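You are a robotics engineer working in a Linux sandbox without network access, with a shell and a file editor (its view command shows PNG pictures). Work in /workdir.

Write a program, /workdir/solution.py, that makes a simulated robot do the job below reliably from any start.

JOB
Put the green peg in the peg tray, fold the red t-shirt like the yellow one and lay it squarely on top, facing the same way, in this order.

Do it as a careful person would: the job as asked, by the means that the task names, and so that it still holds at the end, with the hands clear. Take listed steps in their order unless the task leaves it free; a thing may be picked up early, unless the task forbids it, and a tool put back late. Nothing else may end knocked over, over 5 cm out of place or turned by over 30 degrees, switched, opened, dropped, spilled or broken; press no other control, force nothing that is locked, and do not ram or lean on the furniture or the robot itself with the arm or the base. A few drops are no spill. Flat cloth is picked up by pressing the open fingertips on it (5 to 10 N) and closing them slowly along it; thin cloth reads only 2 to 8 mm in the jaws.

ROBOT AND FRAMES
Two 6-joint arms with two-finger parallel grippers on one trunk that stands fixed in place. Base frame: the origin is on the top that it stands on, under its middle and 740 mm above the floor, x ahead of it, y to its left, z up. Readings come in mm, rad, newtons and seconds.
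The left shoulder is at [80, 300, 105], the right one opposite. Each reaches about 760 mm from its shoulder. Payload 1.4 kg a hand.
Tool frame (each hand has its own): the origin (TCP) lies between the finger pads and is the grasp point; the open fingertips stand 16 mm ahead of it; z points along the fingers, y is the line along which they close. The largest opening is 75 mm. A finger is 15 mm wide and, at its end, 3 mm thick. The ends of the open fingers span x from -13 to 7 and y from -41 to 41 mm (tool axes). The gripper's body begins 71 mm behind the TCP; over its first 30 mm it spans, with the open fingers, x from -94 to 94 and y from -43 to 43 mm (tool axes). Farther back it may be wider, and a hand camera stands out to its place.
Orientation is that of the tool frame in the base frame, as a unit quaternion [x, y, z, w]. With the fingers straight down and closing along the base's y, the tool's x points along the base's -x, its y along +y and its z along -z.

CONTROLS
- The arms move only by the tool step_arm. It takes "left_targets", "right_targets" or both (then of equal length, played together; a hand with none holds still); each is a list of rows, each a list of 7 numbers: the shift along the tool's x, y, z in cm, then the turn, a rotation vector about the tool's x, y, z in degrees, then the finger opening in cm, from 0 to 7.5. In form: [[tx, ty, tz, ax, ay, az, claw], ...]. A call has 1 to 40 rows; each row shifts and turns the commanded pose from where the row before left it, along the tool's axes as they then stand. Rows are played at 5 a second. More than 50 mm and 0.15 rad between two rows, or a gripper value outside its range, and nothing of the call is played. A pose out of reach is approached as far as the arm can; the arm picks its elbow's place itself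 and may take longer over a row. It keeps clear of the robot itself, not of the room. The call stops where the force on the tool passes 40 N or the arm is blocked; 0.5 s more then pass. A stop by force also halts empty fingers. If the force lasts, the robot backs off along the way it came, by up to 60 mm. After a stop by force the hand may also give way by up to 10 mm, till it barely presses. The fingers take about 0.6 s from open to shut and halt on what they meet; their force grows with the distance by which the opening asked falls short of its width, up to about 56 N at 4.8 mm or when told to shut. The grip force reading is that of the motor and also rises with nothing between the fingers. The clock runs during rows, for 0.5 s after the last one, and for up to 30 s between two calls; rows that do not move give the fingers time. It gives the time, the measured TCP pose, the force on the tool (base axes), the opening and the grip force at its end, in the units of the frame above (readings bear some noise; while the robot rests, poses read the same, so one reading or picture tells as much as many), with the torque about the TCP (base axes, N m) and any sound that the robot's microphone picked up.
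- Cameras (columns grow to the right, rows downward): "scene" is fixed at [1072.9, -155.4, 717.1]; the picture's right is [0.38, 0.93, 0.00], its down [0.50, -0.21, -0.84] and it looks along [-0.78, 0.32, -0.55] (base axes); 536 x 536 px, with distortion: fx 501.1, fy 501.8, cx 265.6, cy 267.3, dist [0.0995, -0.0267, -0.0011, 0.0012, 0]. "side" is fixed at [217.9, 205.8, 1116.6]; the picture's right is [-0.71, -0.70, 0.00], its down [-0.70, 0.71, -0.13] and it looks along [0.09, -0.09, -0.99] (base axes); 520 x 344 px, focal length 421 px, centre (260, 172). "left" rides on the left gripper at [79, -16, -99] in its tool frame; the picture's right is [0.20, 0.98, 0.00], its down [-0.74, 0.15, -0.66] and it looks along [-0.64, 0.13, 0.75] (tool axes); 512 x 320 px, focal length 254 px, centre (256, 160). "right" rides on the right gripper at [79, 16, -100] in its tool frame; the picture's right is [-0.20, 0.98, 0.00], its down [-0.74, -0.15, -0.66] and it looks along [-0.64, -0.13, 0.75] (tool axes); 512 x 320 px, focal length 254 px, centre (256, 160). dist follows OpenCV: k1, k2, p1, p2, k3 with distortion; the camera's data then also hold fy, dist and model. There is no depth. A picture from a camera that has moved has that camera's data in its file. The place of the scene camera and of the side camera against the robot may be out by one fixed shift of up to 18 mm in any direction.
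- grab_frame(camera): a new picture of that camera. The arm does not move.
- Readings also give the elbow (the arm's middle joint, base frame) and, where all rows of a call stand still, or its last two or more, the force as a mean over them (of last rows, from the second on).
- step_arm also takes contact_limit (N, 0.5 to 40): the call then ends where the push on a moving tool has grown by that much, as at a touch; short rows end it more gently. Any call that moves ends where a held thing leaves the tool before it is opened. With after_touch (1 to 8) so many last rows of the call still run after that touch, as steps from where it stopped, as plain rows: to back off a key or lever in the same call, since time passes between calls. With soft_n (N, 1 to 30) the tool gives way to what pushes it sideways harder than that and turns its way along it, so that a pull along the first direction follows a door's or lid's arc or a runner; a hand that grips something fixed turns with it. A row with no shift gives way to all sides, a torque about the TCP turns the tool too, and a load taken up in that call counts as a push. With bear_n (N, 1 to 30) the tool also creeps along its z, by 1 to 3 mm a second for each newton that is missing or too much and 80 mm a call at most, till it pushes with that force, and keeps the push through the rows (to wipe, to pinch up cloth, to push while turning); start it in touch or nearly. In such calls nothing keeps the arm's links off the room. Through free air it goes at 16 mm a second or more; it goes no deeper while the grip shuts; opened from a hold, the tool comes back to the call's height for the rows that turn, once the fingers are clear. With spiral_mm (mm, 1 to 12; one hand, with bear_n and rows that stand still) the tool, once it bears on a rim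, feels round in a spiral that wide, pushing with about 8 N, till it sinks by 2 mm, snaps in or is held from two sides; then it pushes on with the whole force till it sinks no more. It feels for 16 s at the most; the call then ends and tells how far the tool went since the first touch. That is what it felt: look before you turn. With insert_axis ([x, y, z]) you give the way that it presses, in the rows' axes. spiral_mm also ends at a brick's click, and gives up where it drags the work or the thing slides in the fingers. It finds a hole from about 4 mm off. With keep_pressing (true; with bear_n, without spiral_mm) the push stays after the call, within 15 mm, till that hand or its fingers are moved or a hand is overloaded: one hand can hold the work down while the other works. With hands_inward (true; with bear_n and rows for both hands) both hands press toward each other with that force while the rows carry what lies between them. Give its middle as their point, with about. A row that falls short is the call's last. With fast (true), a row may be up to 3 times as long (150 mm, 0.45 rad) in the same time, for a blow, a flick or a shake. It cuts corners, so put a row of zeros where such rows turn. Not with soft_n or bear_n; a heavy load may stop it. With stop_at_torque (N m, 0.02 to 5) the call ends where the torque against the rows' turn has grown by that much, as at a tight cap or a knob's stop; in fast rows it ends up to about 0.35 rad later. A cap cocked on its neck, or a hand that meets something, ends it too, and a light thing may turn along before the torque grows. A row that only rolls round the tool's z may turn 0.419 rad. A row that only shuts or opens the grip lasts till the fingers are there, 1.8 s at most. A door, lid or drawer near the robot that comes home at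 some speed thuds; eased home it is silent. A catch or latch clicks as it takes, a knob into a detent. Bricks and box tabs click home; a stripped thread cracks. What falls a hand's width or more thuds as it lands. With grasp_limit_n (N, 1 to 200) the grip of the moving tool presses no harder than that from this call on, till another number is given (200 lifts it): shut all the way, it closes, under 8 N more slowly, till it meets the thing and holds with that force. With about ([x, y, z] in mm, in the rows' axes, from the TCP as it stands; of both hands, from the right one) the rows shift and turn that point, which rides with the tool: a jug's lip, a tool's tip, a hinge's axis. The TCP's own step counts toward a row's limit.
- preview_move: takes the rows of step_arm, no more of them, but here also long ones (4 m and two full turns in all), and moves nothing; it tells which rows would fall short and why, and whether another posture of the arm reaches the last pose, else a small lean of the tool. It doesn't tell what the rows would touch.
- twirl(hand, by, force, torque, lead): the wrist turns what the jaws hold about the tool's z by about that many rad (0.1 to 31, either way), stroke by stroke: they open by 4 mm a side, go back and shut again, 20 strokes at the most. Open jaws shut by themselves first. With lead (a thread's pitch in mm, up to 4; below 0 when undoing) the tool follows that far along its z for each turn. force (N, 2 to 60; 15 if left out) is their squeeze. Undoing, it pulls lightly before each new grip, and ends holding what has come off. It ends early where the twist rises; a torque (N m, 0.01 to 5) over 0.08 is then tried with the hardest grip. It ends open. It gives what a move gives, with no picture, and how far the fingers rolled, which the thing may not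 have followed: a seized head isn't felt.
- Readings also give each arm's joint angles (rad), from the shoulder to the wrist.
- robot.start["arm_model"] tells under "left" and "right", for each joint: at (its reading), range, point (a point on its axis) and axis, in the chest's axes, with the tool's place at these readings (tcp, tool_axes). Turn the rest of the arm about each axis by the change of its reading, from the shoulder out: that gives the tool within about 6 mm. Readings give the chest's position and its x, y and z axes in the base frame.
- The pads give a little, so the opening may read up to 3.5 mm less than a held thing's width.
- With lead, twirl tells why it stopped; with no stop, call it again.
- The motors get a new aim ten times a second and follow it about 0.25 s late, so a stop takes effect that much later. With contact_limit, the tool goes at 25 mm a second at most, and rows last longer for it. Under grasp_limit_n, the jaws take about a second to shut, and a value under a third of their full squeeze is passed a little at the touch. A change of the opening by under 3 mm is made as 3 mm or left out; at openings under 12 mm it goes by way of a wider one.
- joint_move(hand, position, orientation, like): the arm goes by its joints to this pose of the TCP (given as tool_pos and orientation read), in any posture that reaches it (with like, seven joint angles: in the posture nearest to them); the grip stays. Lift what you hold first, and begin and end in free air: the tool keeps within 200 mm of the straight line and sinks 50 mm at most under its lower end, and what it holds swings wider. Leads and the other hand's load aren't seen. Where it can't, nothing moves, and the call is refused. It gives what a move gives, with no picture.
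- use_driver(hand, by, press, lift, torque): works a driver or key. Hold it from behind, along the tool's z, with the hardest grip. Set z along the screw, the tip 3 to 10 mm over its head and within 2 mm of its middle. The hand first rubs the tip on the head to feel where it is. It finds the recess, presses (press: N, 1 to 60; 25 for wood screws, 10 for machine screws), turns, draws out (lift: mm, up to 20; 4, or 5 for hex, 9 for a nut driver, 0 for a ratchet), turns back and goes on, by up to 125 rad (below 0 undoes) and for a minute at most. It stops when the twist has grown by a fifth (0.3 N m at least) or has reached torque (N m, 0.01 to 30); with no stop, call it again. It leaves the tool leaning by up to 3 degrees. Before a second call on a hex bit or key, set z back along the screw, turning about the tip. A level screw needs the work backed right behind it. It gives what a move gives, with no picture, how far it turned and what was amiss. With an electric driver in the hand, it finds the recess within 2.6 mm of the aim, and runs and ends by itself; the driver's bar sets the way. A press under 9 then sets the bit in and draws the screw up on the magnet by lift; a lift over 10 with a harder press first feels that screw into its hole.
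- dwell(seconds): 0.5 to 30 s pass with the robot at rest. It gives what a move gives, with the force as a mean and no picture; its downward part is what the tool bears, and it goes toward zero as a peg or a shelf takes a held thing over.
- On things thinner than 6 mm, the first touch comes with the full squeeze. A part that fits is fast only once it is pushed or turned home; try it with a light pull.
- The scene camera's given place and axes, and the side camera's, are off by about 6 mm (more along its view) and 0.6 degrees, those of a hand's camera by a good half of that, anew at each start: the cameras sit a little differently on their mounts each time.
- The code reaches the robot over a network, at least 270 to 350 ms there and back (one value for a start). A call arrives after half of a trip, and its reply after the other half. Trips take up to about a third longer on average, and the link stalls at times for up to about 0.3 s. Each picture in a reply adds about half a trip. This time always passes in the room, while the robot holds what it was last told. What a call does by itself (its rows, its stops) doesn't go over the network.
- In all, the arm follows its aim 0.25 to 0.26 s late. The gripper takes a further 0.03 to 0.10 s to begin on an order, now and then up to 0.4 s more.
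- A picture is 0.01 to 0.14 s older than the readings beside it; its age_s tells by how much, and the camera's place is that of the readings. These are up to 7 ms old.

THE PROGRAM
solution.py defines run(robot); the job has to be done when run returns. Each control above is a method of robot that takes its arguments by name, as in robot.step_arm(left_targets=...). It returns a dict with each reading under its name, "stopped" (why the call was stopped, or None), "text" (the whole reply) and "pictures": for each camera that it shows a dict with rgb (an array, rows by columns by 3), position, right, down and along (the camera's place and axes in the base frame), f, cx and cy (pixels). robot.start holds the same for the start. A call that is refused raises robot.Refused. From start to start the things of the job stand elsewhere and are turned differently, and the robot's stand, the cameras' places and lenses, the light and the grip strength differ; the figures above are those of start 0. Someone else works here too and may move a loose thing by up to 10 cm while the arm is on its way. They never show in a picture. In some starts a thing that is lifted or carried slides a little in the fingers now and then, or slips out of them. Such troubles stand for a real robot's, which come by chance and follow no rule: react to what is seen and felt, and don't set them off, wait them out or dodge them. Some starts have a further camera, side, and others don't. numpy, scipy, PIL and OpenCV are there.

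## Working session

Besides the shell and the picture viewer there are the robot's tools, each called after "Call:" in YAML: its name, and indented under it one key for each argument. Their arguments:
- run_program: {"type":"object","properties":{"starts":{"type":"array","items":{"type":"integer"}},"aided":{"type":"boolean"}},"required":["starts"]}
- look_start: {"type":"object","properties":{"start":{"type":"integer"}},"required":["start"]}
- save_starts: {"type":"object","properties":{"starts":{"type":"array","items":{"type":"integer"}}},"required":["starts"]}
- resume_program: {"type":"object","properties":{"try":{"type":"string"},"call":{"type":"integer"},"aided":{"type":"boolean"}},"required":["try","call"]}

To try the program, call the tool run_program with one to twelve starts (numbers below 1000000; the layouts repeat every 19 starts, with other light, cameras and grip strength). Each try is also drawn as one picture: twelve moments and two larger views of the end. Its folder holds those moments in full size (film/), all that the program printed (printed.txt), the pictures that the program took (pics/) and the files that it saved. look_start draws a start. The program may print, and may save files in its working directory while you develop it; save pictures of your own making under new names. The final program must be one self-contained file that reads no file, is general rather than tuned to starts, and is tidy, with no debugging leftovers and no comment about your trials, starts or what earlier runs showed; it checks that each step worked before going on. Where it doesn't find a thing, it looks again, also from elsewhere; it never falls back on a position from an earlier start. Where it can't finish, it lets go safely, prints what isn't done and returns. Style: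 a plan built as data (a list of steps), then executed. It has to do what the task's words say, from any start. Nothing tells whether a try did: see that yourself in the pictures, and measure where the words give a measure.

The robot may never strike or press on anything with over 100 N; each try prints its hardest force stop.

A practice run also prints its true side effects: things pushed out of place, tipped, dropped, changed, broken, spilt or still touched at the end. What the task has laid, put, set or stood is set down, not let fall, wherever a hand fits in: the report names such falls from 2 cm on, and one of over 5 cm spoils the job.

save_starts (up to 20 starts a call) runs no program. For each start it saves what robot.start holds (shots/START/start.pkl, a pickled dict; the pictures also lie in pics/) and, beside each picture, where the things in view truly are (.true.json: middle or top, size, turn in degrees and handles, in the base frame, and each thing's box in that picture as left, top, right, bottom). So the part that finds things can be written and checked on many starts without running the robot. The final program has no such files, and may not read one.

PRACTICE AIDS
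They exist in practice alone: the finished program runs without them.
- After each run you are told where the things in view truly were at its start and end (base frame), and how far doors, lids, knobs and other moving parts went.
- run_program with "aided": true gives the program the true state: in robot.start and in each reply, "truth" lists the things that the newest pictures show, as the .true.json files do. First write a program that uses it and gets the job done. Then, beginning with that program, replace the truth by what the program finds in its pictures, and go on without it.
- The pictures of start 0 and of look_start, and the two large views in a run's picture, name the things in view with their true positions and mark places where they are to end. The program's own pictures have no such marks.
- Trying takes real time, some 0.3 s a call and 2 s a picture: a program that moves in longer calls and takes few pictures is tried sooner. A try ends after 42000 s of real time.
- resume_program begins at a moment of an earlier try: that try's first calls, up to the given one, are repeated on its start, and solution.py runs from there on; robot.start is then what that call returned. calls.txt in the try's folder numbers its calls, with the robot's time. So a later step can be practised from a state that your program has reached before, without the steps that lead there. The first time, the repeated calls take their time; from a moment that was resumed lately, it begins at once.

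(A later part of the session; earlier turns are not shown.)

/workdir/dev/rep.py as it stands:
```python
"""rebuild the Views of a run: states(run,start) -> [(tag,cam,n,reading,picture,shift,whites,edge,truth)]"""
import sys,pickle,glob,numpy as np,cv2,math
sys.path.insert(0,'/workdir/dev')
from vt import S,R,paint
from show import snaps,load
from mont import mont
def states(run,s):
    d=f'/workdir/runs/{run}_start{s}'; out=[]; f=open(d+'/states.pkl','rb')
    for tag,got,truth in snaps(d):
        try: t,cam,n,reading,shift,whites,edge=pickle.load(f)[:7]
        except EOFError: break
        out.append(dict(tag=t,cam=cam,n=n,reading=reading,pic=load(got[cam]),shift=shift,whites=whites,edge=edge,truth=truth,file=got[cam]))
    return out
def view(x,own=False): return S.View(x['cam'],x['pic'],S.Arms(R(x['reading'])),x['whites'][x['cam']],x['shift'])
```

Call:
run_program:
  starts: [138,157,136,141,144,139,131,146,137,140,142,134]
  aided: true

```text
start 138: the program ran to its end; ended at 227 s after 92 calls; force stops 0; side effects: none; picture: runs/022_start138/film.png
truly, at the start (base frame, mm): green peg middle [181.0, -95.0, 8.0], turned 174.0 degrees; peg tray top [321.0, 423.0, 5.0], turned 76.0 degrees; red t-shirt middle [230.0, 71.0, 26.0], its own corners (two of the hem, then the upper outer ends) [[219.0, 87.0, 1.0], [213.0, 20.0, 1.0], [210.0, -22.0, 5.0], [219.0, 169.0, 1.0]], the middle of its top edge [163.0, -23.0, 1.0], 24% lying open; folded yellow t-shirt middle [541.0, 309.0, 31.0], turned 52.0 degrees; folded blue t-shirt middle [536.0, 304.0, 10.0], turned 50.0 degrees; peg tray middle [321.0, 423.0, 15.0], turned 76.0 degrees; blue peg middle [301.0, 433.0, 13.0], turned 79.0 degrees
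truly, at the end (base frame, mm): green peg middle [337.0, 413.0, 13.0], turned -106.0 degrees; peg tray top [321.0, 423.0, 5.0], turned 76.0 degrees; red t-shirt middle [543.0, 262.0, 49.0], its own corners (two of the hem, then the upper outer ends) [[490.0, 265.0, 45.0], [505.0, 309.0, 46.0], [498.0, 239.0, 53.0], [485.0, 263.0, 43.0]], the middle of its top edge [472.0, 368.0, 43.0], 31% lying open; blue peg middle [301.0, 433.0, 13.0], turned 79.0 degrees; peg tray middle [321.0, 423.0, 15.0], turned 76.0 degrees
Not done: fold its sides and lay it squarely on the pile (the t-shirt lies neither halved on the table nor squarely on the pile).

start 157: the program ran to its end; ended at 224 s after 90 calls; force stops 0; side effects: none; picture: runs/022_start157/film.png
truly, at the start (base frame, mm): green peg middle [181.0, -95.0, 8.0], turned 174.0 degrees; peg tray top [321.0, 423.0, 5.0], turned 76.0 degrees; red t-shirt middle [230.0, 71.0, 26.0], its own corners (two of the hem, then the upper outer ends) [[219.0, 87.0, 1.0], [213.0, 20.0, 1.0], [210.0, -22.0, 5.0], [219.0, 169.0, 1.0]], the middle of its top edge [163.0, -23.0, 1.0], 24% lying open; folded yellow t-shirt middle [541.0, 309.0, 31.0], turned 52.0 degrees; folded blue t-shirt middle [536.0, 304.0, 10.0], turned 50.0 degrees; peg tray middle [321.0, 423.0, 15.0], turned 76.0 degrees; blue peg middle [301.0, 433.0, 13.0], turned 79.0 degrees
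truly, at the end (base frame, mm): green peg middle [332.0, 418.0, 13.0], turned -107.0 degrees; peg tray top [321.0, 423.0, 5.0], turned 76.0 degrees; red t-shirt middle [550.0, 296.0, 54.0], its own corners (two of the hem, then the upper outer ends) [[467.0, 323.0, 43.0], [481.0, 383.0, 45.0], [484.0, 276.0, 53.0], [534.0, 305.0, 42.0]], the middle of its top edge [482.0, 392.0, 55.0], 29% lying open; blue peg middle [301.0, 433.0, 13.0], turned 79.0 degrees; peg tray middle [321.0, 423.0, 15.0], turned 76.0 degrees
Done.

start 136: the program ran to its end; ended at 241 s after 101 calls; force stops 0; side effects: none; picture: runs/022_start136/film.png
truly, at the start (base frame, mm): green peg middle [315.0, -24.0, 8.0], turned 12.0 degrees; peg tray top [390.0, 568.0, 5.0], turned 9.0 degrees; red t-shirt middle [294.0, 173.0, 26.0], its own corners (two of the hem, then the upper outer ends) [[281.0, 187.0, 1.0], [284.0, 121.0, 1.0], [287.0, 78.0, 5.0], [270.0, 269.0, 1.0]], the middle of its top edge [241.0, 71.0, 1.0], 24% lying open; peg tray middle [390.0, 568.0, 15.0], turned 9.0 degrees; folded yellow t-shirt middle [660.0, 421.0, 31.0], turned 41.0 degrees; folded blue t-shirt middle [661.0, 420.0, 10.0], turned 39.0 degrees; blue peg middle [391.0, 590.0, 13.0], turned 12.0 degrees
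truly, at the end (base frame, mm): green peg middle [389.0, 551.0, 13.0], turned 7.0 degrees; peg tray top [390.0, 568.0, 5.0], turned 9.0 degrees; red t-shirt middle [650.0, 436.0, 54.0], its own corners (two of the hem, then the upper outer ends) [[601.0, 464.0, 43.0], [626.0, 531.0, 49.0], [646.0, 417.0, 56.0], [628.0, 461.0, 43.0]], the middle of its top edge [551.0, 512.0, 42.0], 30% lying open; blue peg middle [391.0, 590.0, 13.0], turned 12.0 degrees; peg tray middle [390.0, 568.0, 15.0], turned 9.0 degrees
Done.

start 141: the program ran to its end; ended at 246 s after 98 calls; force stops 0; side effects: none; picture: runs/022_start141/film.png
truly, at the start (base frame, mm): green peg middle [117.0, 15.0, 8.0], turned 165.0 degrees; peg tray top [410.0, 508.0, 5.0], turned 29.0 degrees; red t-shirt middle [405.0, 144.0, 26.0], its own corners (two of the hem, then the upper outer ends) [[401.0, 162.0, 1.0], [372.0, 102.0, 1.0], [355.0, 63.0, 5.0], [429.0, 240.0, 1.0]], the middle of its top edge [310.0, 79.0, 1.0], 24% lying open; peg tray middle [410.0, 508.0, 15.0], turned 29.0 degrees; blue peg middle [404.0, 530.0, 13.0], turned 32.0 degrees; folded yellow t-shirt middle [672.0, 448.0, 31.0], turned 46.0 degrees; folded blue t-shirt middle [671.0, 445.0, 10.0], turned 43.0 degrees
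truly, at the end (base frame, mm): green peg middle [421.0, 496.0, 13.0], turned -151.0 degrees; peg tray top [410.0, 508.0, 5.0], turned 29.0 degrees; red t-shirt middle [654.0, 462.0, 52.0], its own corners (two of the hem, then the upper outer ends) [[542.0, 459.0, 43.0], [558.0, 530.0, 45.0], [600.0, 436.0, 52.0], [651.0, 447.0, 48.0]], the middle of its top edge [563.0, 514.0, 57.0], 30% lying open; blue peg middle [404.0, 530.0, 13.0], turned 32.0 degrees; peg tray middle [410.0, 508.0, 15.0], turned 29.0 degrees
Done.

start 144: the program ran to its end; ended at 245 s after 98 calls; force stops 0; side effects: none; picture: runs/022_start144/film.png
truly, at the start (base frame, mm): green peg middle [171.0, 18.0, 8.0], turned -142.0 degrees; peg tray top [388.0, 495.0, 5.0], turned 28.0 degrees; red t-shirt middle [348.0, 209.0, 26.0], its own corners (two of the hem, then the upper outer ends) [[343.0, 227.0, 1.0], [314.0, 167.0, 1.0], [296.0, 129.0, 5.0], [373.0, 304.0, 1.0]], the middle of its top edge [252.0, 145.0, 1.0], 24% lying open; peg tray middle [388.0, 495.0, 15.0], turned 28.0 degrees; blue peg middle [382.0, 516.0, 13.0], turned 31.0 degrees; folded yellow t-shirt middle [666.0, 438.0, 31.0], turned 51.0 degrees; folded blue t-shirt middle [661.0, 433.0, 10.0], turned 49.0 degrees
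truly, at the end (base frame, mm): green peg middle [397.0, 479.0, 13.0], turned 31.0 degrees; peg tray top [388.0, 495.0, 5.0], turned 28.0 degrees; red t-shirt middle [657.0, 436.0, 53.0], its own corners (two of the hem, then the upper outer ends) [[582.0, 451.0, 43.0], [589.0, 502.0, 43.0], [597.0, 415.0, 53.0], [645.0, 456.0, 44.0]], the middle of its top edge [555.0, 503.0, 41.0], 30% lying open; blue peg middle [382.0, 516.0, 13.0], turned 31.0 degrees; peg tray middle [388.0, 495.0, 15.0], turned 28.0 degrees
Done.

start 139: the program ran to its end; ended at 246 s after 98 calls; force stops 0; side effects: none; picture: runs/022_start139/film.png
truly, at the start (base frame, mm): green peg middle [191.0, -144.0, 8.0], turned 41.0 degrees; peg tray top [422.0, 605.0, 5.0], turned 17.0 degrees; red t-shirt middle [394.0, 234.0, 26.0], its own corners (two of the hem, then the upper outer ends) [[389.0, 253.0, 1.0], [361.0, 192.0, 1.0], [344.0, 153.0, 5.0], [416.0, 331.0, 1.0]], the middle of its top edge [300.0, 168.0, 1.0], 24% lying open; folded yellow t-shirt middle [658.0, 424.0, 31.0], turned 53.0 degrees; folded blue t-shirt middle [652.0, 419.0, 10.0], turned 50.0 degrees; peg tray middle [422.0, 605.0, 15.0], turned 17.0 degrees; blue peg middle [420.0, 627.0, 13.0], turned 20.0 degrees
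truly, at the end (base frame, mm): green peg middle [435.0, 581.0, 13.0], turned -163.0 degrees; peg tray top [424.0, 598.0, 5.0], turned 16.0 degrees; red t-shirt middle [651.0, 413.0, 52.0], its own corners (two of the hem, then the upper outer ends) [[554.0, 397.0, 43.0], [582.0, 455.0, 43.0], [589.0, 387.0, 52.0], [630.0, 414.0, 50.0]], the middle of its top edge [555.0, 486.0, 43.0], 31% lying open; blue peg middle [422.0, 621.0, 13.0], turned 19.0 degrees; peg tray middle [424.0, 598.0, 15.0], turned 16.0 degrees
Not done: fold its sides and lay it squarely on the pile (the t-shirt lies neither halved on the table nor squarely on the pile).

start 131: the program ran to its end; ended at 292 s after 126 calls; force stops 0; side effects: none; picture: runs/022_start131/film.png
truly, at the start (base frame, mm): green peg middle [59.0, -107.0, 8.0], turned -159.0 degrees; peg tray top [349.0, 372.0, 5.0], turned 13.0 degrees; red t-shirt middle [205.0, -17.0, 26.0], its own corners (two of the hem, then the upper outer ends) [[191.0, -5.0, 1.0], [202.0, -70.0, 1.0], [210.0, -112.0, 5.0], [169.0, 75.0, 1.0]], the middle of its top edge [164.0, -125.0, 1.0], 24% lying open; peg tray middle [349.0, 372.0, 15.0], turned 13.0 degrees; blue peg middle [349.0, 394.0, 13.0], turned 16.0 degrees; folded yellow t-shirt middle [477.0, 170.0, 31.0], turned 39.0 degrees; folded blue t-shirt middle [479.0, 170.0, 10.0], turned 36.0 degrees
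truly, at the end (base frame, mm): green peg middle [348.0, 352.0, 13.0], turned 12.0 degrees; peg tray top [349.0, 371.0, 5.0], turned 13.0 degrees; red t-shirt middle [466.0, 134.0, 53.0], its own corners (two of the hem, then the upper outer ends) [[372.0, 165.0, 43.0], [409.0, 209.0, 43.0], [394.0, 124.0, 54.0], [464.0, 139.0, 49.0]], the middle of its top edge [392.0, 224.0, 43.0], 29% lying open; blue peg middle [349.0, 393.0, 13.0], turned 16.0 degrees; peg tray middle [349.0, 371.0, 15.0], turned 13.0 degrees
Done.

start 146: the program ran to its end; ended at 226 s after 91 calls; force stops 0; side effects: none; picture: runs/022_start146/film.png
truly, at the start (base frame, mm): green peg middle [273.0, -64.0, 8.0], turned 25.0 degrees; peg tray top [355.0, 448.0, 5.0], turned 84.0 degrees; red t-shirt middle [330.0, 196.0, 26.0], its own corners (two of the hem, then the upper outer ends) [[318.0, 211.0, 1.0], [320.0, 144.0, 1.0], [323.0, 102.0, 5.0], [306.0, 292.0, 1.0]], the middle of its top edge [276.0, 95.0, 1.0], 24% lying open; folded yellow t-shirt middle [559.0, 319.0, 31.0], turned 43.0 degrees; peg tray middle [355.0, 448.0, 15.0], turned 84.0 degrees; folded blue t-shirt middle [559.0, 318.0, 10.0], turned 41.0 degrees; blue peg middle [334.0, 455.0, 13.0], turned 87.0 degrees
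truly, at the end (base frame, mm): green peg middle [369.0, 447.0, 13.0], turned 88.0 degrees; peg tray top [355.0, 448.0, 5.0], turned 84.0 degrees; red t-shirt middle [550.0, 314.0, 54.0], its own corners (two of the hem, then the upper outer ends) [[495.0, 374.0, 43.0], [516.0, 441.0, 43.0], [523.0, 296.0, 51.0], [530.0, 354.0, 48.0]], the middle of its top edge [485.0, 399.0, 53.0], 28% lying open; blue peg middle [334.0, 455.0, 13.0], turned 87.0 degrees; peg tray middle [355.0, 448.0, 15.0], turned 84.0 degrees
Done.

start 137: the program ran to its end; ended at 238 s after 92 calls; force stops 0; side effects: none; picture: runs/022_start137/film.png
truly, at the start (base frame, mm): green peg middle [235.0, -58.0, 8.0], turned 9.0 degrees; peg tray top [349.0, 503.0, 5.0], turned 50.0 degrees; red t-shirt middle [322.0, 81.0, 26.0], its own corners (two of the hem, then the upper outer ends) [[316.0, 99.0, 1.0], [296.0, 35.0, 1.0], [283.0, -5.0, 5.0], [333.0, 179.0, 1.0]], the middle of its top edge [237.0, 4.0, 1.0], 24% lying open; peg tray middle [349.0, 503.0, 15.0], turned 50.0 degrees; folded yellow t-shirt middle [615.0, 364.0, 31.0], turned 46.0 degrees; folded blue t-shirt middle [614.0, 361.0, 10.0], turned 43.0 degrees; blue peg middle [336.0, 521.0, 13.0], turned 53.0 degrees
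truly, at the end (base frame, mm): green peg middle [358.0, 498.0, 13.0], turned 54.0 degrees; peg tray top [349.0, 503.0, 5.0], turned 50.0 degrees; red t-shirt middle [593.0, 355.0, 53.0], its own corners (two of the hem, then the upper outer ends) [[553.0, 408.0, 43.0], [555.0, 469.0, 52.0], [551.0, 356.0, 52.0], [607.0, 408.0, 43.0]], the middle of its top edge [503.0, 426.0, 44.0], 28% lying open; blue peg middle [336.0, 521.0, 13.0], turned 53.0 degrees; peg tray middle [349.0, 503.0, 15.0], turned 50.0 degrees
Done.

start 140: the program ran to its end; ended at 257 s after 102 calls; force stops 0; side effects: none; picture: runs/022_start140/film.png
truly, at the start (base frame, mm): green peg middle [225.0, 153.0, 8.0], turned -87.0 degrees; peg tray top [386.0, 538.0, 5.0], turned 30.0 degrees; red t-shirt middle [406.0, 141.0, 26.0], its own corners (two of the hem, then the upper outer ends) [[400.0, 159.0, 1.0], [377.0, 96.0, 1.0], [363.0, 56.0, 5.0], [420.0, 239.0, 1.0]], the middle of its top edge [317.0, 67.0, 1.0], 24% lying open; peg tray middle [386.0, 538.0, 15.0], turned 30.0 degrees; blue peg middle [379.0, 560.0, 13.0], turned 33.0 degrees; folded yellow t-shirt middle [691.0, 381.0, 31.0], turned 52.0 degrees; folded blue t-shirt middle [685.0, 376.0, 10.0], turned 50.0 degrees
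truly, at the end (base frame, mm): green peg middle [389.0, 528.0, 13.0], turned 30.0 degrees; peg tray top [386.0, 538.0, 5.0], turned 30.0 degrees; red t-shirt middle [715.0, 356.0, 52.0], its own corners (two of the hem, then the upper outer ends) [[649.0, 365.0, 45.0], [683.0, 400.0, 47.0], [649.0, 339.0, 52.0], [712.0, 388.0, 43.0]], the middle of its top edge [600.0, 431.0, 43.0], 32% lying open; blue peg middle [379.0, 560.0, 13.0], turned 33.0 degrees; peg tray middle [386.0, 538.0, 15.0], turned 30.0 degrees
Not done: fold its sides and lay it squarely on the pile (the t-shirt lies neither halved on the table nor squarely on the pile).

start 142: the program ran to its end; ended at 243 s after 93 calls; force stops 0; side effects: none; picture: runs/022_start142/film.png
truly, at the start (base frame, mm): green peg middle [317.0, -69.0, 8.0], turned -4.0 degrees; peg tray top [485.0, 485.0, 5.0], turned 32.0 degrees; red t-shirt middle [353.0, 203.0, 26.0], its own corners (two of the hem, then the upper outer ends) [[342.0, 218.0, 1.0], [336.0, 152.0, 1.0], [334.0, 110.0, 5.0], [341.0, 301.0, 1.0]], the middle of its top edge [287.0, 109.0, 1.0], 24% lying open; peg tray middle [485.0, 485.0, 15.0], turned 32.0 degrees; blue peg middle [477.0, 506.0, 13.0], turned 35.0 degrees; folded yellow t-shirt middle [676.0, 366.0, 31.0], turned 45.0 degrees; folded blue t-shirt middle [675.0, 363.0, 10.0], turned 43.0 degrees
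truly, at the end (base frame, mm): green peg middle [496.0, 484.0, 13.0], turned 23.0 degrees; peg tray top [485.0, 485.0, 5.0], turned 32.0 degrees; red t-shirt middle [657.0, 357.0, 52.0], its own corners (two of the hem, then the upper outer ends) [[553.0, 393.0, 43.0], [587.0, 447.0, 43.0], [598.0, 343.0, 53.0], [668.0, 363.0, 48.0]], the middle of its top edge [576.0, 428.0, 49.0], 29% lying open; blue peg middle [477.0, 506.0, 13.0], turned 35.0 degrees; peg tray middle [485.0, 485.0, 15.0], turned 32.0 degrees
Done.

start 134: the program ran to its end; ended at 236 s after 92 calls; force stops 0; side effects: none; picture: runs/022_start134/film.png
truly, at the start (base frame, mm): green peg middle [206.0, -194.0, 8.0], turned 13.0 degrees; peg tray top [354.0, 400.0, 5.0], turned 45.0 degrees; red t-shirt middle [334.0, 126.0, 26.0], its own corners (two of the hem, then the upper outer ends) [[331.0, 145.0, 1.0], [298.0, 87.0, 1.0], [278.0, 50.0, 5.0], [365.0, 220.0, 1.0]], the middle of its top edge [235.0, 68.0, 1.0], 24% lying open; peg tray middle [354.0, 400.0, 15.0], turned 45.0 degrees; blue peg middle [342.0, 420.0, 13.0], turned 48.0 degrees; folded yellow t-shirt middle [573.0, 264.0, 31.0], turned 41.0 degrees; folded blue t-shirt middle [575.0, 263.0, 10.0], turned 38.0 degrees
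truly, at the end (base frame, mm): green peg middle [369.0, 389.0, 13.0], turned -134.0 degrees; peg tray top [355.0, 399.0, 5.0], turned 44.0 degrees; red t-shirt middle [580.0, 256.0, 55.0], its own corners (two of the hem, then the upper outer ends) [[509.0, 299.0, 43.0], [530.0, 330.0, 43.0], [525.0, 245.0, 52.0], [587.0, 293.0, 42.0]], the middle of its top edge [496.0, 338.0, 44.0], 28% lying open; blue peg middle [343.0, 418.0, 13.0], turned 47.0 degrees; peg tray middle [355.0, 399.0, 15.0], turned 44.0 degrees
Done.
```

```bash
cd /workdir; python3 dev/fin.py 022; for d in runs/022_*; do echo "$d: $(grep -h SLAB $d/log.txt | cut -c8-80 | paste -s -d' ')"; grep -h "SETBACK" $d/log.txt | cut -c1-150; done
```

```text
 131 LL LR UR UL ( -85 -118) ( +93 -100) ( +92 +109) ( -92  +89) neck (  +8 +108 z43) mid ( +0  -8) top 76 yaw 88 LL LR UR UL ( -85 -118) ( +93 -100) ( +92 +109) ( -92  +89) neck (  +8 +108 z43) mid ( +0  -8) top 76 yaw 88
 134 LL LR UR UL ( -70 -108) ( +89 -104) ( +80 +107) ( -99  +83) neck (  +2 +109 z44) mid ( +2  -8) top 86 yaw 89
 136 LL LR UR UL ( -93  -94) (+108  -99) (+105  +94) ( -89  +99) neck ( +27 +122 z42) mid ( +8  -1) top 86 yaw 92
 137 LL LR UR UL ( -77 -114) (+101 -101) (+100  +93) ( -81  +93) neck (  +8 +105 z44) mid ( +8 -10) top 80 yaw 90
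 138 LL LR UR UL (-142 -101) ( +78 -130) ( +76 +101) (-121  +47) neck ( +10  +93 z43) mid (-24 -29) top 77 yaw 92
 139 LL LR UR UL (-107 -106) ( +97  -99) ( +85 +114) (-107  +81) neck (  +8 +113 z45) mid ( -6  -6) top 73 yaw 91
 140 LL LR UR UL ( -77 -137) (+100 -118) ( +81 +113) ( -91  +94) neck (  -6 +112 z43) mid ( -2 -25) top 74 yaw 97
 141 LL LR UR UL ( -72 -122) (+101 -101) ( +87 +110) ( -98  +91) neck (  +9  +93 z57) mid ( +4 -11) top 79 yaw 90
 142 LL LR UR UL ( -89 -118) ( +93 -110) ( +87 +102) ( -89 +100) neck (  +7  +93 z51) mid ( +1 -14) top 80 yaw 95
 144 LL LR UR UL ( -90 -114) ( +81 -105) ( +93 +110) (-103  +87) neck (  +5 +116 z41) mid ( -6  -5) top 80 yaw 92
 146 LL LR UR UL ( -88 -105) ( +98  -92) ( +88 +107) ( -94  +95) neck ( +15 +100 z53) mid ( -1  -6) top 78 yaw 86
 157 LL LR UR UL ( -88 -108) ( +94  -99) ( +97 +108) ( -93  +85) neck ( +21 +110 z55) mid ( +1  -6) top 83 yaw 88
runs/022_start131:  [('yellow', [629, -222, 31], 85.0), ('blue', [630, -224, 10], 82.0)]  [('yellow', [427, -228, 31], 89.0), ('blue', [425, -230, 10], 87.0)]
   SETBACK act nothing green of the right size is in view
   SETBACK done the pile is not in view
   SETBACK done the pile is not in view
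runs/022_start134:  [('yellow', [410, -221, 31], 90.0), ('blue', [409, -222, 10], 88.0)]  [('yellow', [589, -221, 31], 91.0), ('blue', [588, -222, 10], 88.0)]
runs/022_start136:  [('yellow', [412, -182, 31], 92.0), ('blue', [409, -183, 10], 89.0)]  [('yellow', [761, -153, 31], 106.0), ('blue', [754, -153, 10], 104.0)]
runs/022_start137:  [('yellow', [437, -175, 31], 90.0), ('blue', [436, -177, 10], 87.0)]  [('yellow', [661, -161, 31], 96.0), ('blue', [660, -158, 10], 94.0)]
runs/022_start138:  [('yellow', [402, -182, 31], 92.0), ('blue', [399, -184, 10], 89.0)]  [('yellow', [590, -168, 31], 93.0), ('blue', [582, -166, 10], 91.0)]
   SETBACK act the t-shirt lies neither halved on the table nor squarely on the pile
runs/022_start139:  [('yellow', [408, -186, 31], 92.0), ('blue', [406, -188, 10], 89.0)]  [('yellow', [757, -161, 31], 105.0), ('blue', [749, -163, 10], 103.0)]
   SETBACK act the t-shirt lies neither halved on the table nor squarely on the pile
runs/022_start140:  [('yellow', [413, -236, 31], 97.0), ('blue', [406, -236, 10], 95.0)]  [('yellow', [755, -229, 31], 100.0), ('blue', [746, -228, 10], 98.0)]
   SETBACK act the t-shirt lies neither halved on the table nor squarely on the pile
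runs/022_start141:  [('yellow', [422, -175, 31], 92.0), ('blue', [419, -176, 10], 89.0)]  [('yellow', [781, -127, 31], 108.0), ('blue', [775, -127, 10], 105.0)]
runs/022_start142:  [('yellow', [439, -202, 31], 94.0), ('blue', [435, -202, 10], 92.0)]  [('yellow', [716, -199, 31], 97.0), ('blue', [713, -197, 10], 93.0)]
runs/022_start144:  [('yellow', [429, -175, 31], 92.0), ('blue', [426, -177, 10], 90.0)]  [('yellow', [777, -149, 31], 107.0), ('blue', [771, -150, 10], 104.0)]
runs/022_start146:  [('yellow', [424, -174, 31], 88.0), ('blue', [425, -176, 10], 86.0)]  [('yellow', [612, -161, 31], 91.0), ('blue', [610, -163, 10], 88.0)]
runs/022_start157:  [('yellow', [387, -179, 31], 90.0), ('blue', [385, -180, 10], 87.0)]  [('yellow', [598, -174, 31], 90.0), ('blue', [596, -175, 10], 88.0)]
```

View /workdir/dev/o.png

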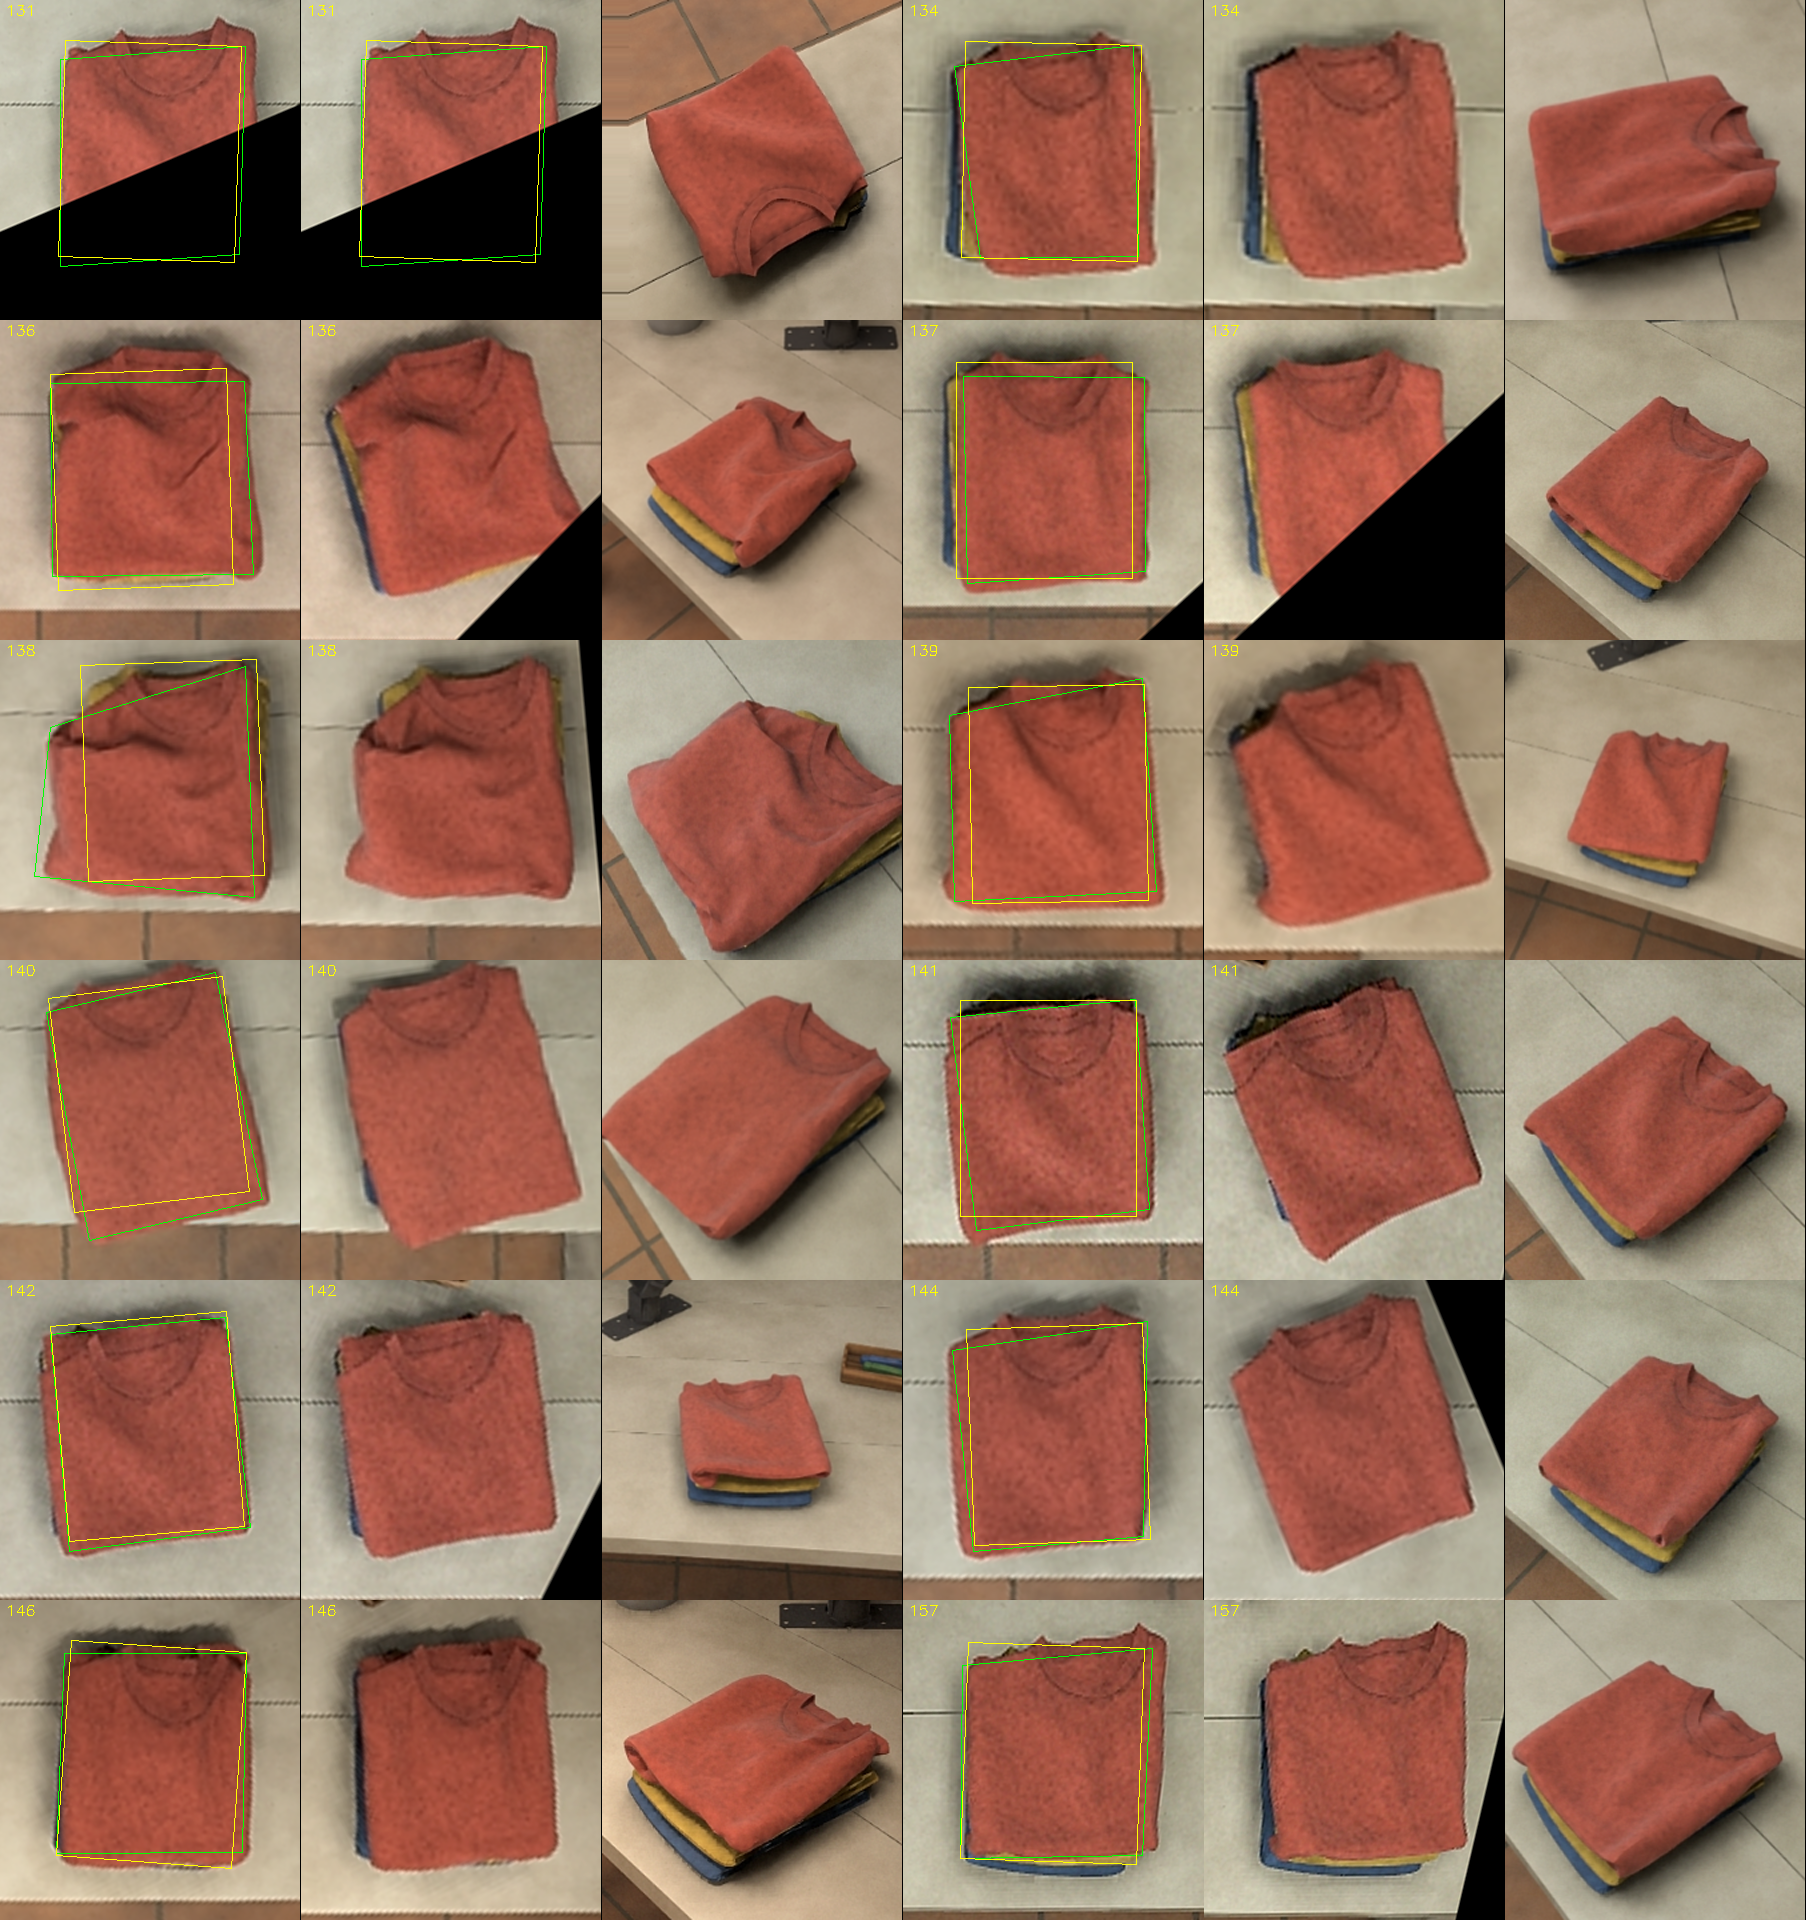

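```bash
cd /workdir; python3 dev/last.py 022 open_heap,spread,fold_in_half 138 136 140 157 139 141 res=1.4 cols=3 v1=60 v0=-400; for s in 138 136 140 157 139 141; do echo "#### $s"; grep "^==\|pinched\|pinch {\|lie \|collar\|there\|RELEASE" runs/022_start$s/log.txt | awk '/^== spread/{f=1} f' | grep -v "^==" | uniq | sed 's/array//g; s/  */ /g' | cut -c1-150; done
```

```text
#### 138
 pinch {'right': (([ 399.3, -258.4, 3. ]), 106), 'left': (([329.7, -13.7, 2. ]), 16)} misses {'left': ([-0.2, 4.4, 0. ]), 'right': ([-3.6, -6.5, 0. ])
 pinched [3.4, 4.8] deeper [0, 0]
 lie 431 -12 [ 457.1 -246.7 0. ]
 pinch {'left': (([279.7, -31.3, 3. ]), -12), 'right': (([ 225.2, -282.6, 3. ]), 168)} misses {'left': ([-4., 6., 0.]), 'right': ([-6.1, -2.1, 0. ])}
 pinched [3.6, 3.6] deeper [0, 0]
 collar [ 291. -218. 8.] -> (([ 303., -218., 8.]), 0.28225427865982056)
 there {'left': ([-14. , 2. , -4.4]), 'right': ([-10. , -6. , -6.1])}
 collar [ 306.1 -191.7 8. ] -> (([ 288.1, -193.7, 8. ]), 0.37266281247138977)
 pinch {'right': (([ 94., -296., 4.]), -90), 'left': (([ 227., -296., 4.]), -90)} misses {'left': ([ 3.1, 24.3, 0. ]), 'right': ([-2., 11., 0.])}
 pinched [4.2, 4.5] deeper [0, 0]
 RELEASE {'left': [67.0, 39.0, 69.0], 'right': [61.0, -92.0, 71.0]} [3.9, 2.8]
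#### 136
 pinch {'right': (([ 415.4, -255.3, 3. ]), 107), 'left': (([344.1, -13.3, 2. ]), 17)} misses {'left': ([ 1.8, -1.7, 0. ]), 'right': ([-8., -6., 0.])}
 pinched [3.2, 5.7] deeper [0, 0]
 lie 417 -8 [ 463. -249.2 0. ]
 pinch {'left': (([271.2, -49.9, 3. ]), -8), 'right': (([ 236.9, -280.7, 3. ]), -8)} misses {'left': ([-2. , -3.9, 0. ]), 'right': ([-4. , -0.1, 0. ])
 pinched [4.6, 4.1] deeper [0, 0]
 collar [ 296.7 -210.1 8. ] -> (([ 296.5, -206.1, 8. ]), 0.5449594259262085)
 there {'left': ([ 0. , -4. , -3.7]), 'right': ([-6. , -2. , -2.9])}
 collar [ 295.8 -204.5 8. ] -> (([ 294.2, -212.6, 8. ]), 0.6610442399978638)
 pinch {'right': (([ 102.9, -292.2, 4. ]), -88), 'left': (([ 235.8, -286.7, 4. ]), -88)} misses {'left': ([-0.3, -6.4, 0. ]), 'right': ([ 2.2, -2. , 0
 pinched [5.5, 7.4] deeper [8, 0]
 RELEASE {'left': [68.0, 45.0, 64.0], 'right': [60.0, -79.0, 63.0]} [5.0, 3.5]
#### 140
 pinch {'right': (([ 463.6, -205.2, 3. ]), 120), 'left': (([347.9, 1.3, 2. ]), 30)} misses {'left': ([6., 0., 0.]), 'right': ([ 9.1, -0.2, 0. ])}
 pinched [3.3, 4.4] deeper [0, 0]
 lie 394 -8 [ 486.7 -274.2 0. ]
 pinch {'left': (([294.1, -65.4, 3. ]), -8), 'right': (([ 258.7, -325.3, 3. ]), 172)} misses {'left': ([10. , -3.9, 0. ]), 'right': ([4. , 7.8, 0. ])}
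 pinched [5.1, 3.7] deeper [0, 0]
 collar [ 313.6 -245.6 8. ] -> (([ 332.1, -232.2, 8. ]), 0.6224190592765808)
 there {'left': ([-6., 2., -4.]), 'right': ([ 0. , -6. , 14.8])}
 collar [ 340.3 -213.7 8. ] -> (([ 333.6, -233.5, 8. ]), 0.4567148685455322)
 pinch {'right': (([ 114.6, -303. , 4. ]), 88), 'left': (([ 247.5, -307.4, 4. ]), -92)} misses {'left': ([ 7.5, -1.5, 0. ]), 'right': ([ 6.5, -5.3, 0.
 pinched [6.2, 5.1] deeper [0, 15]
 RELEASE {'left': [66.0, 17.0, 71.0], 'right': [65.0, -87.0, 70.0]} [4.4, 4.4]
#### 157
 pinch {'right': (([ 401.6, -262.7, 3. ]), 104), 'left': (([342.4, -9.7, 2. ]), -166)} misses {'left': ([-16., -8., 0.]), 'right': ([-12.9, -10.3, 0. 
 pinched [3.2, 3.9] deeper [0, 0]
 lie 410 -11 [ 440.6 -247.3 0. ]
 pinch {'left': (([257.1, -40.3, 3. ]), -11), 'right': (([ 208.6, -295. , 3. ]), -11)} misses {'left': ([-10., -6., 0.]), 'right': ([-16., -8., 0.])}
 pinched [4.1, 3.9] deeper [0, 0]
 collar [ 295. -214. 8.] -> (([ 289., -222., 8.]), 0.840893030166626)
 there {'left': ([-8. , 2. , -2.6]), 'right': ([-16. , -16. , -2.8])}
 collar [ 277.5 -202.4 8. ] -> (([ 273.5, -216.4, 8. ]), 0.6819758415222168)
 pinch {'right': (([ 98., -297., 4.]), 90), 'left': (([ 231., -297., 4.]), -90)} misses {'left': ([-11.5, 5.6, 0. ]), 'right': ([-12.5, 13.1, 0. ])}
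 pinched [4.8, 5.1] deeper [0, 0]
 RELEASE {'left': [67.0, 47.0, 66.0], 'right': [65.0, -75.0, 72.0]} [4.4, 4.1]
#### 139
 pinch {'right': (([ 444.3, -243.7, 3. ]), 113), 'left': (([350.6, -14.5, 2. ]), 23)} misses {'left': ([-2.1, -1.8, 0. ]), 'right': ([-4.4, -1.4, 0. ]
 pinched [3.7, 5.9] deeper [0, 0]
 lie 427 -13 [ 493. -249.4 0. ]
 pinch {'left': (([317.3, -34.1, 3. ]), -13), 'right': (([ 258.6, -292.5, 3. ]), 167)} misses {'left': ([-4. , 1.9, 0. ]), 'right': ([-4. , 1.9, 0. ])
 pinched [4.1, 3.7] deeper [0, 0]
 collar [ 294.5 -221.6 8. ] -> (([ 294.5, -221.6, 8. ]), 0.43511515855789185)
 there {'left': ([-6. , 4. , -0.7]), 'right': ([-4. , -6. , -7.7])}
 collar [ 296.2 -207.4 8. ] -> (([ 298.1, -211.4, 8. ]), 0.6173495054244995)
 pinch {'right': (([ 96.1, -296.1, 4. ]), 89), 'left': (([ 229.1, -298.5, 4. ]), -91)} misses {'left': ([ 1.6, 10.2, 0. ]), 'right': ([-4.5, 9.9, 0. ]
 pinched [5.2, 5.5] deeper [0, 0]
 RELEASE {'left': [67.0, 47.0, 66.0], 'right': [62.0, -83.0, 65.0]} [4.1, 3.7]
#### 141
 pinch {'right': (([ 442.9, -245.4, 3. ]), 112), 'left': (([352.9, -19.3, 2. ]), 22)} misses {'left': ([ 6. , -3.9, 0. ]), 'right': ([13.4, 16. , 0. ]
 pinched [5.3, 6.4] deeper [0, 0]
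 lie 427 -9 [ 512.9 -247.1 0. ]
 pinch {'left': (([324.8, -43.2, 3. ]), -9), 'right': (([ 281.3, -304.6, 3. ]), 171)} misses {'left': ([ 2. , -2.1, 0. ]), 'right': ([14., 12., 0.])}
 pinched [3.7, 4.2] deeper [0, 0]
 collar [ 307.7 -216.2 8. ] -> (([ 291.8, -222.4, 8. ]), 0.4546259343624115)
 there {'left': ([ 0. , -2. , -0.4]), 'right': ([ 2. , -6. , 3.6])}
 collar [ 291.1 -221.9 8. ] -> (([ 285.1, -224. , 8. ]), 0.44764527678489685)
 pinch {'right': (([ 112.2, -303. , 4. ]), 91), 'left': (([ 245.2, -300.7, 4. ]), -89)} misses {'left': ([-0.7, -1.4, 0. ]), 'right': ([17. , 15.2, 0.
 pinched [5.7, 5.9] deeper [0, 0]
 RELEASE {'left': [72.0, 50.0, 67.0], 'right': [65.0, -69.0, 68.0]} [4.8, 4.4]
```

View /workdir/dev/o.png

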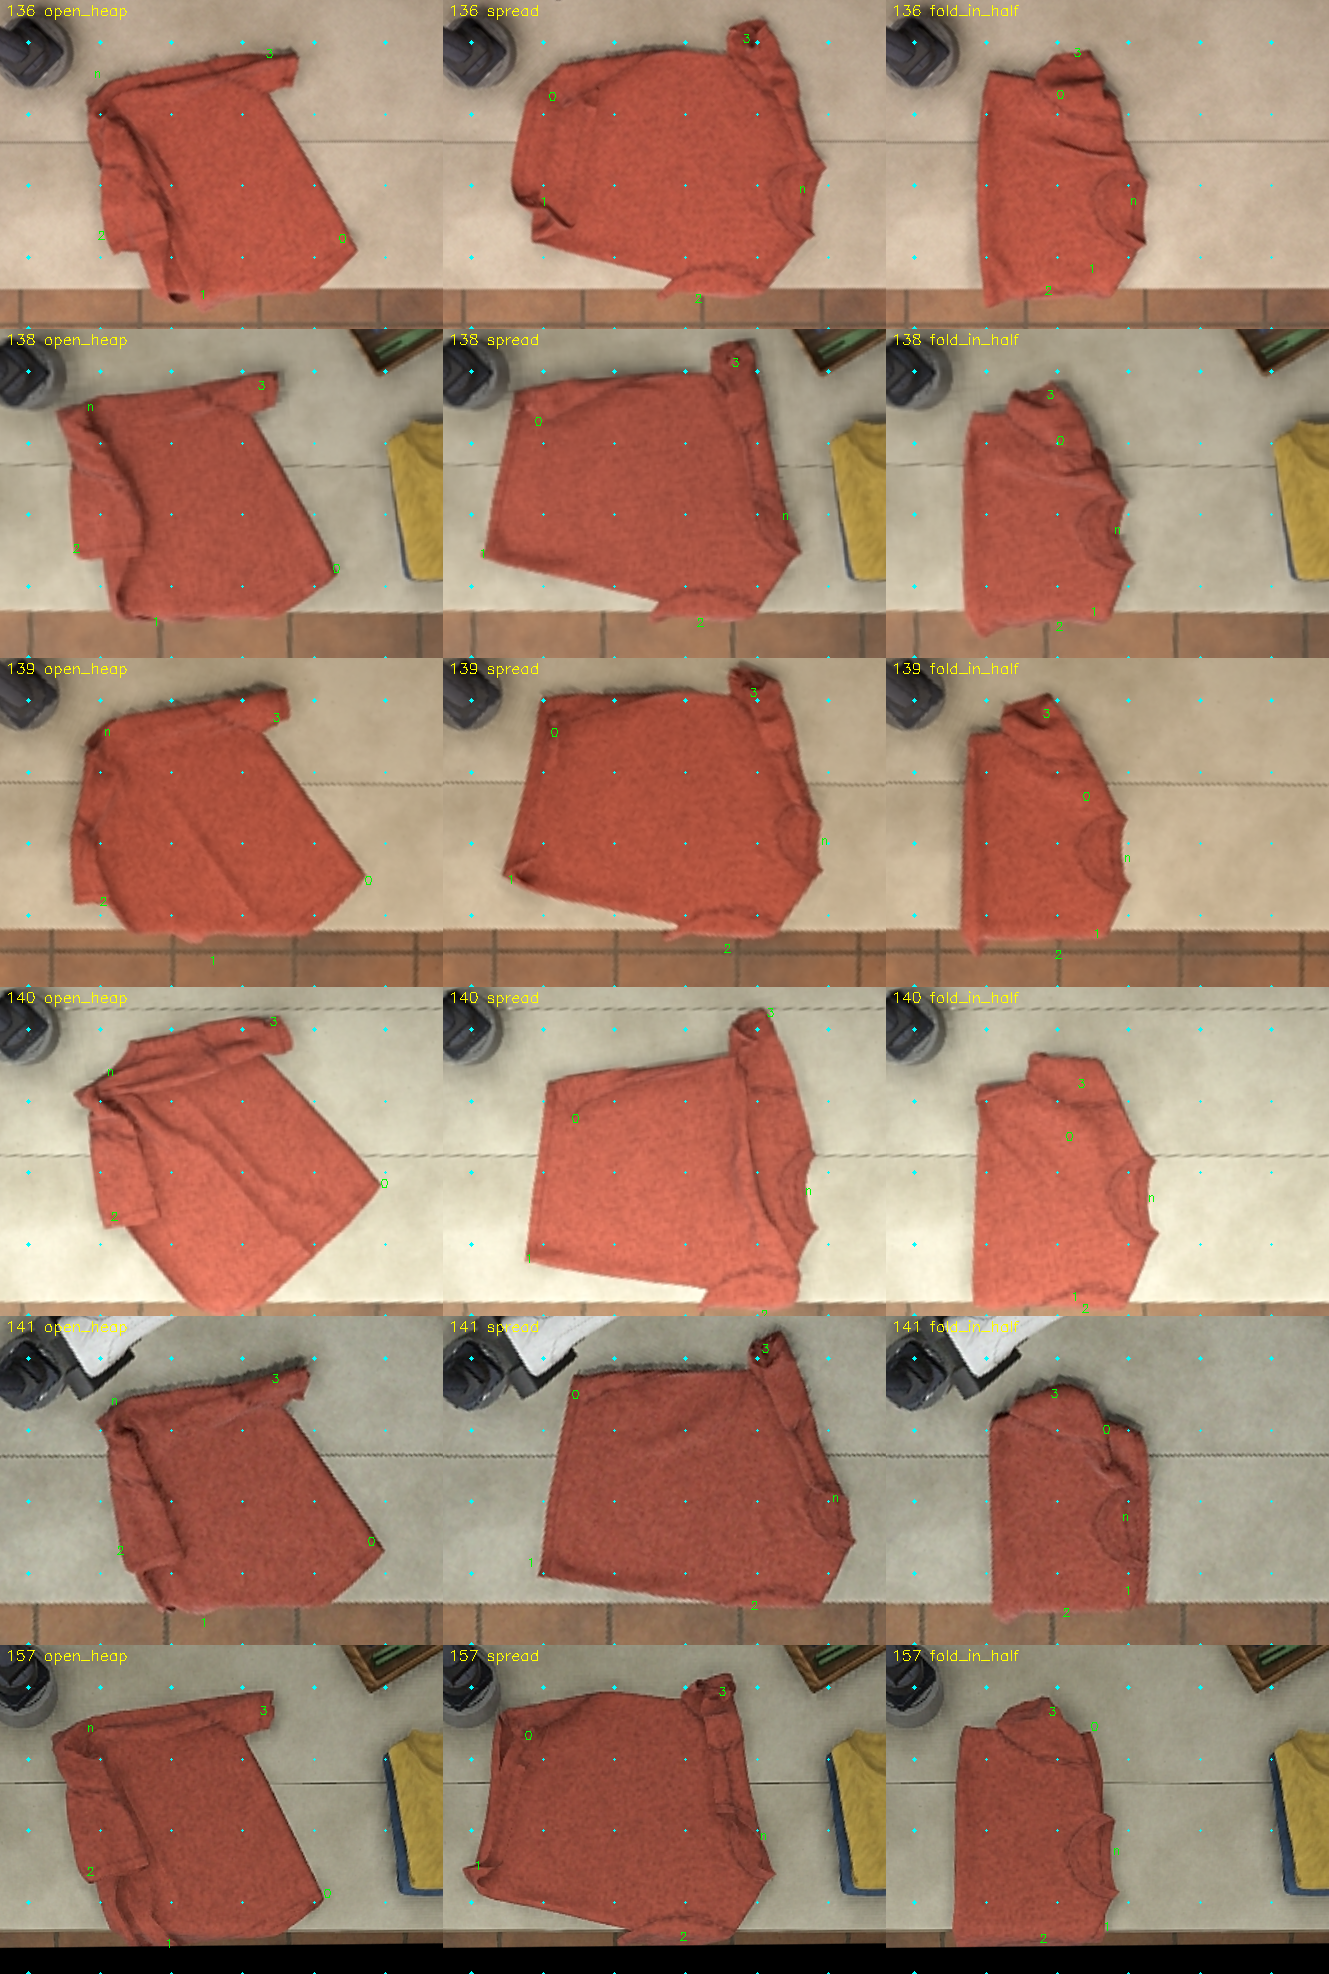

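```bash
cd /workdir; python3 dev/seq.py 022 138,136,140,157 lay_on_pile left right side res=1.3 u0=40 u1=500 v0=-400 v1=-20 cols=5 z=8; grep "miss \|collar" runs/022_start138/log.txt | tail -5;  grep "miss \|collar" runs/021_start119/log.txt | tail -5
```

```text
   miss right [ 225.2 -282.6    3. ] -> [-6.1 -2.1  0. ]
   collar [ 291. -218.    8.] -> (array([ 303., -218.,    8.]), 0.28225427865982056)
   miss right [  94. -296.    4.] -> [-2. 12.  0.]
   miss left [ 227. -296.    4.] -> [ 3.1 26.3  0. ]
   collar [ 306.1 -191.7    8. ] -> (array([ 288.1, -193.7,    8. ]), 0.37266281247138977)
   miss right [ 220.5 -296.3    3. ] -> [ 1.7 -3.   0. ]
   collar [ 288.8 -206.7    8. ] -> (array([ 280.6, -201. ,    8. ]), 0.4484790861606598)
   miss right [  94.6 -286.     4. ] -> [-1.1  1.8  0. ]
   miss left [ 227.5 -281.     4. ] -> [ 1.6 20.9  0. ]
   collar [ 282.2 -180.1    8. ] -> (array([ 290. , -175.8,    8. ]), 0.31646037101745605)
```

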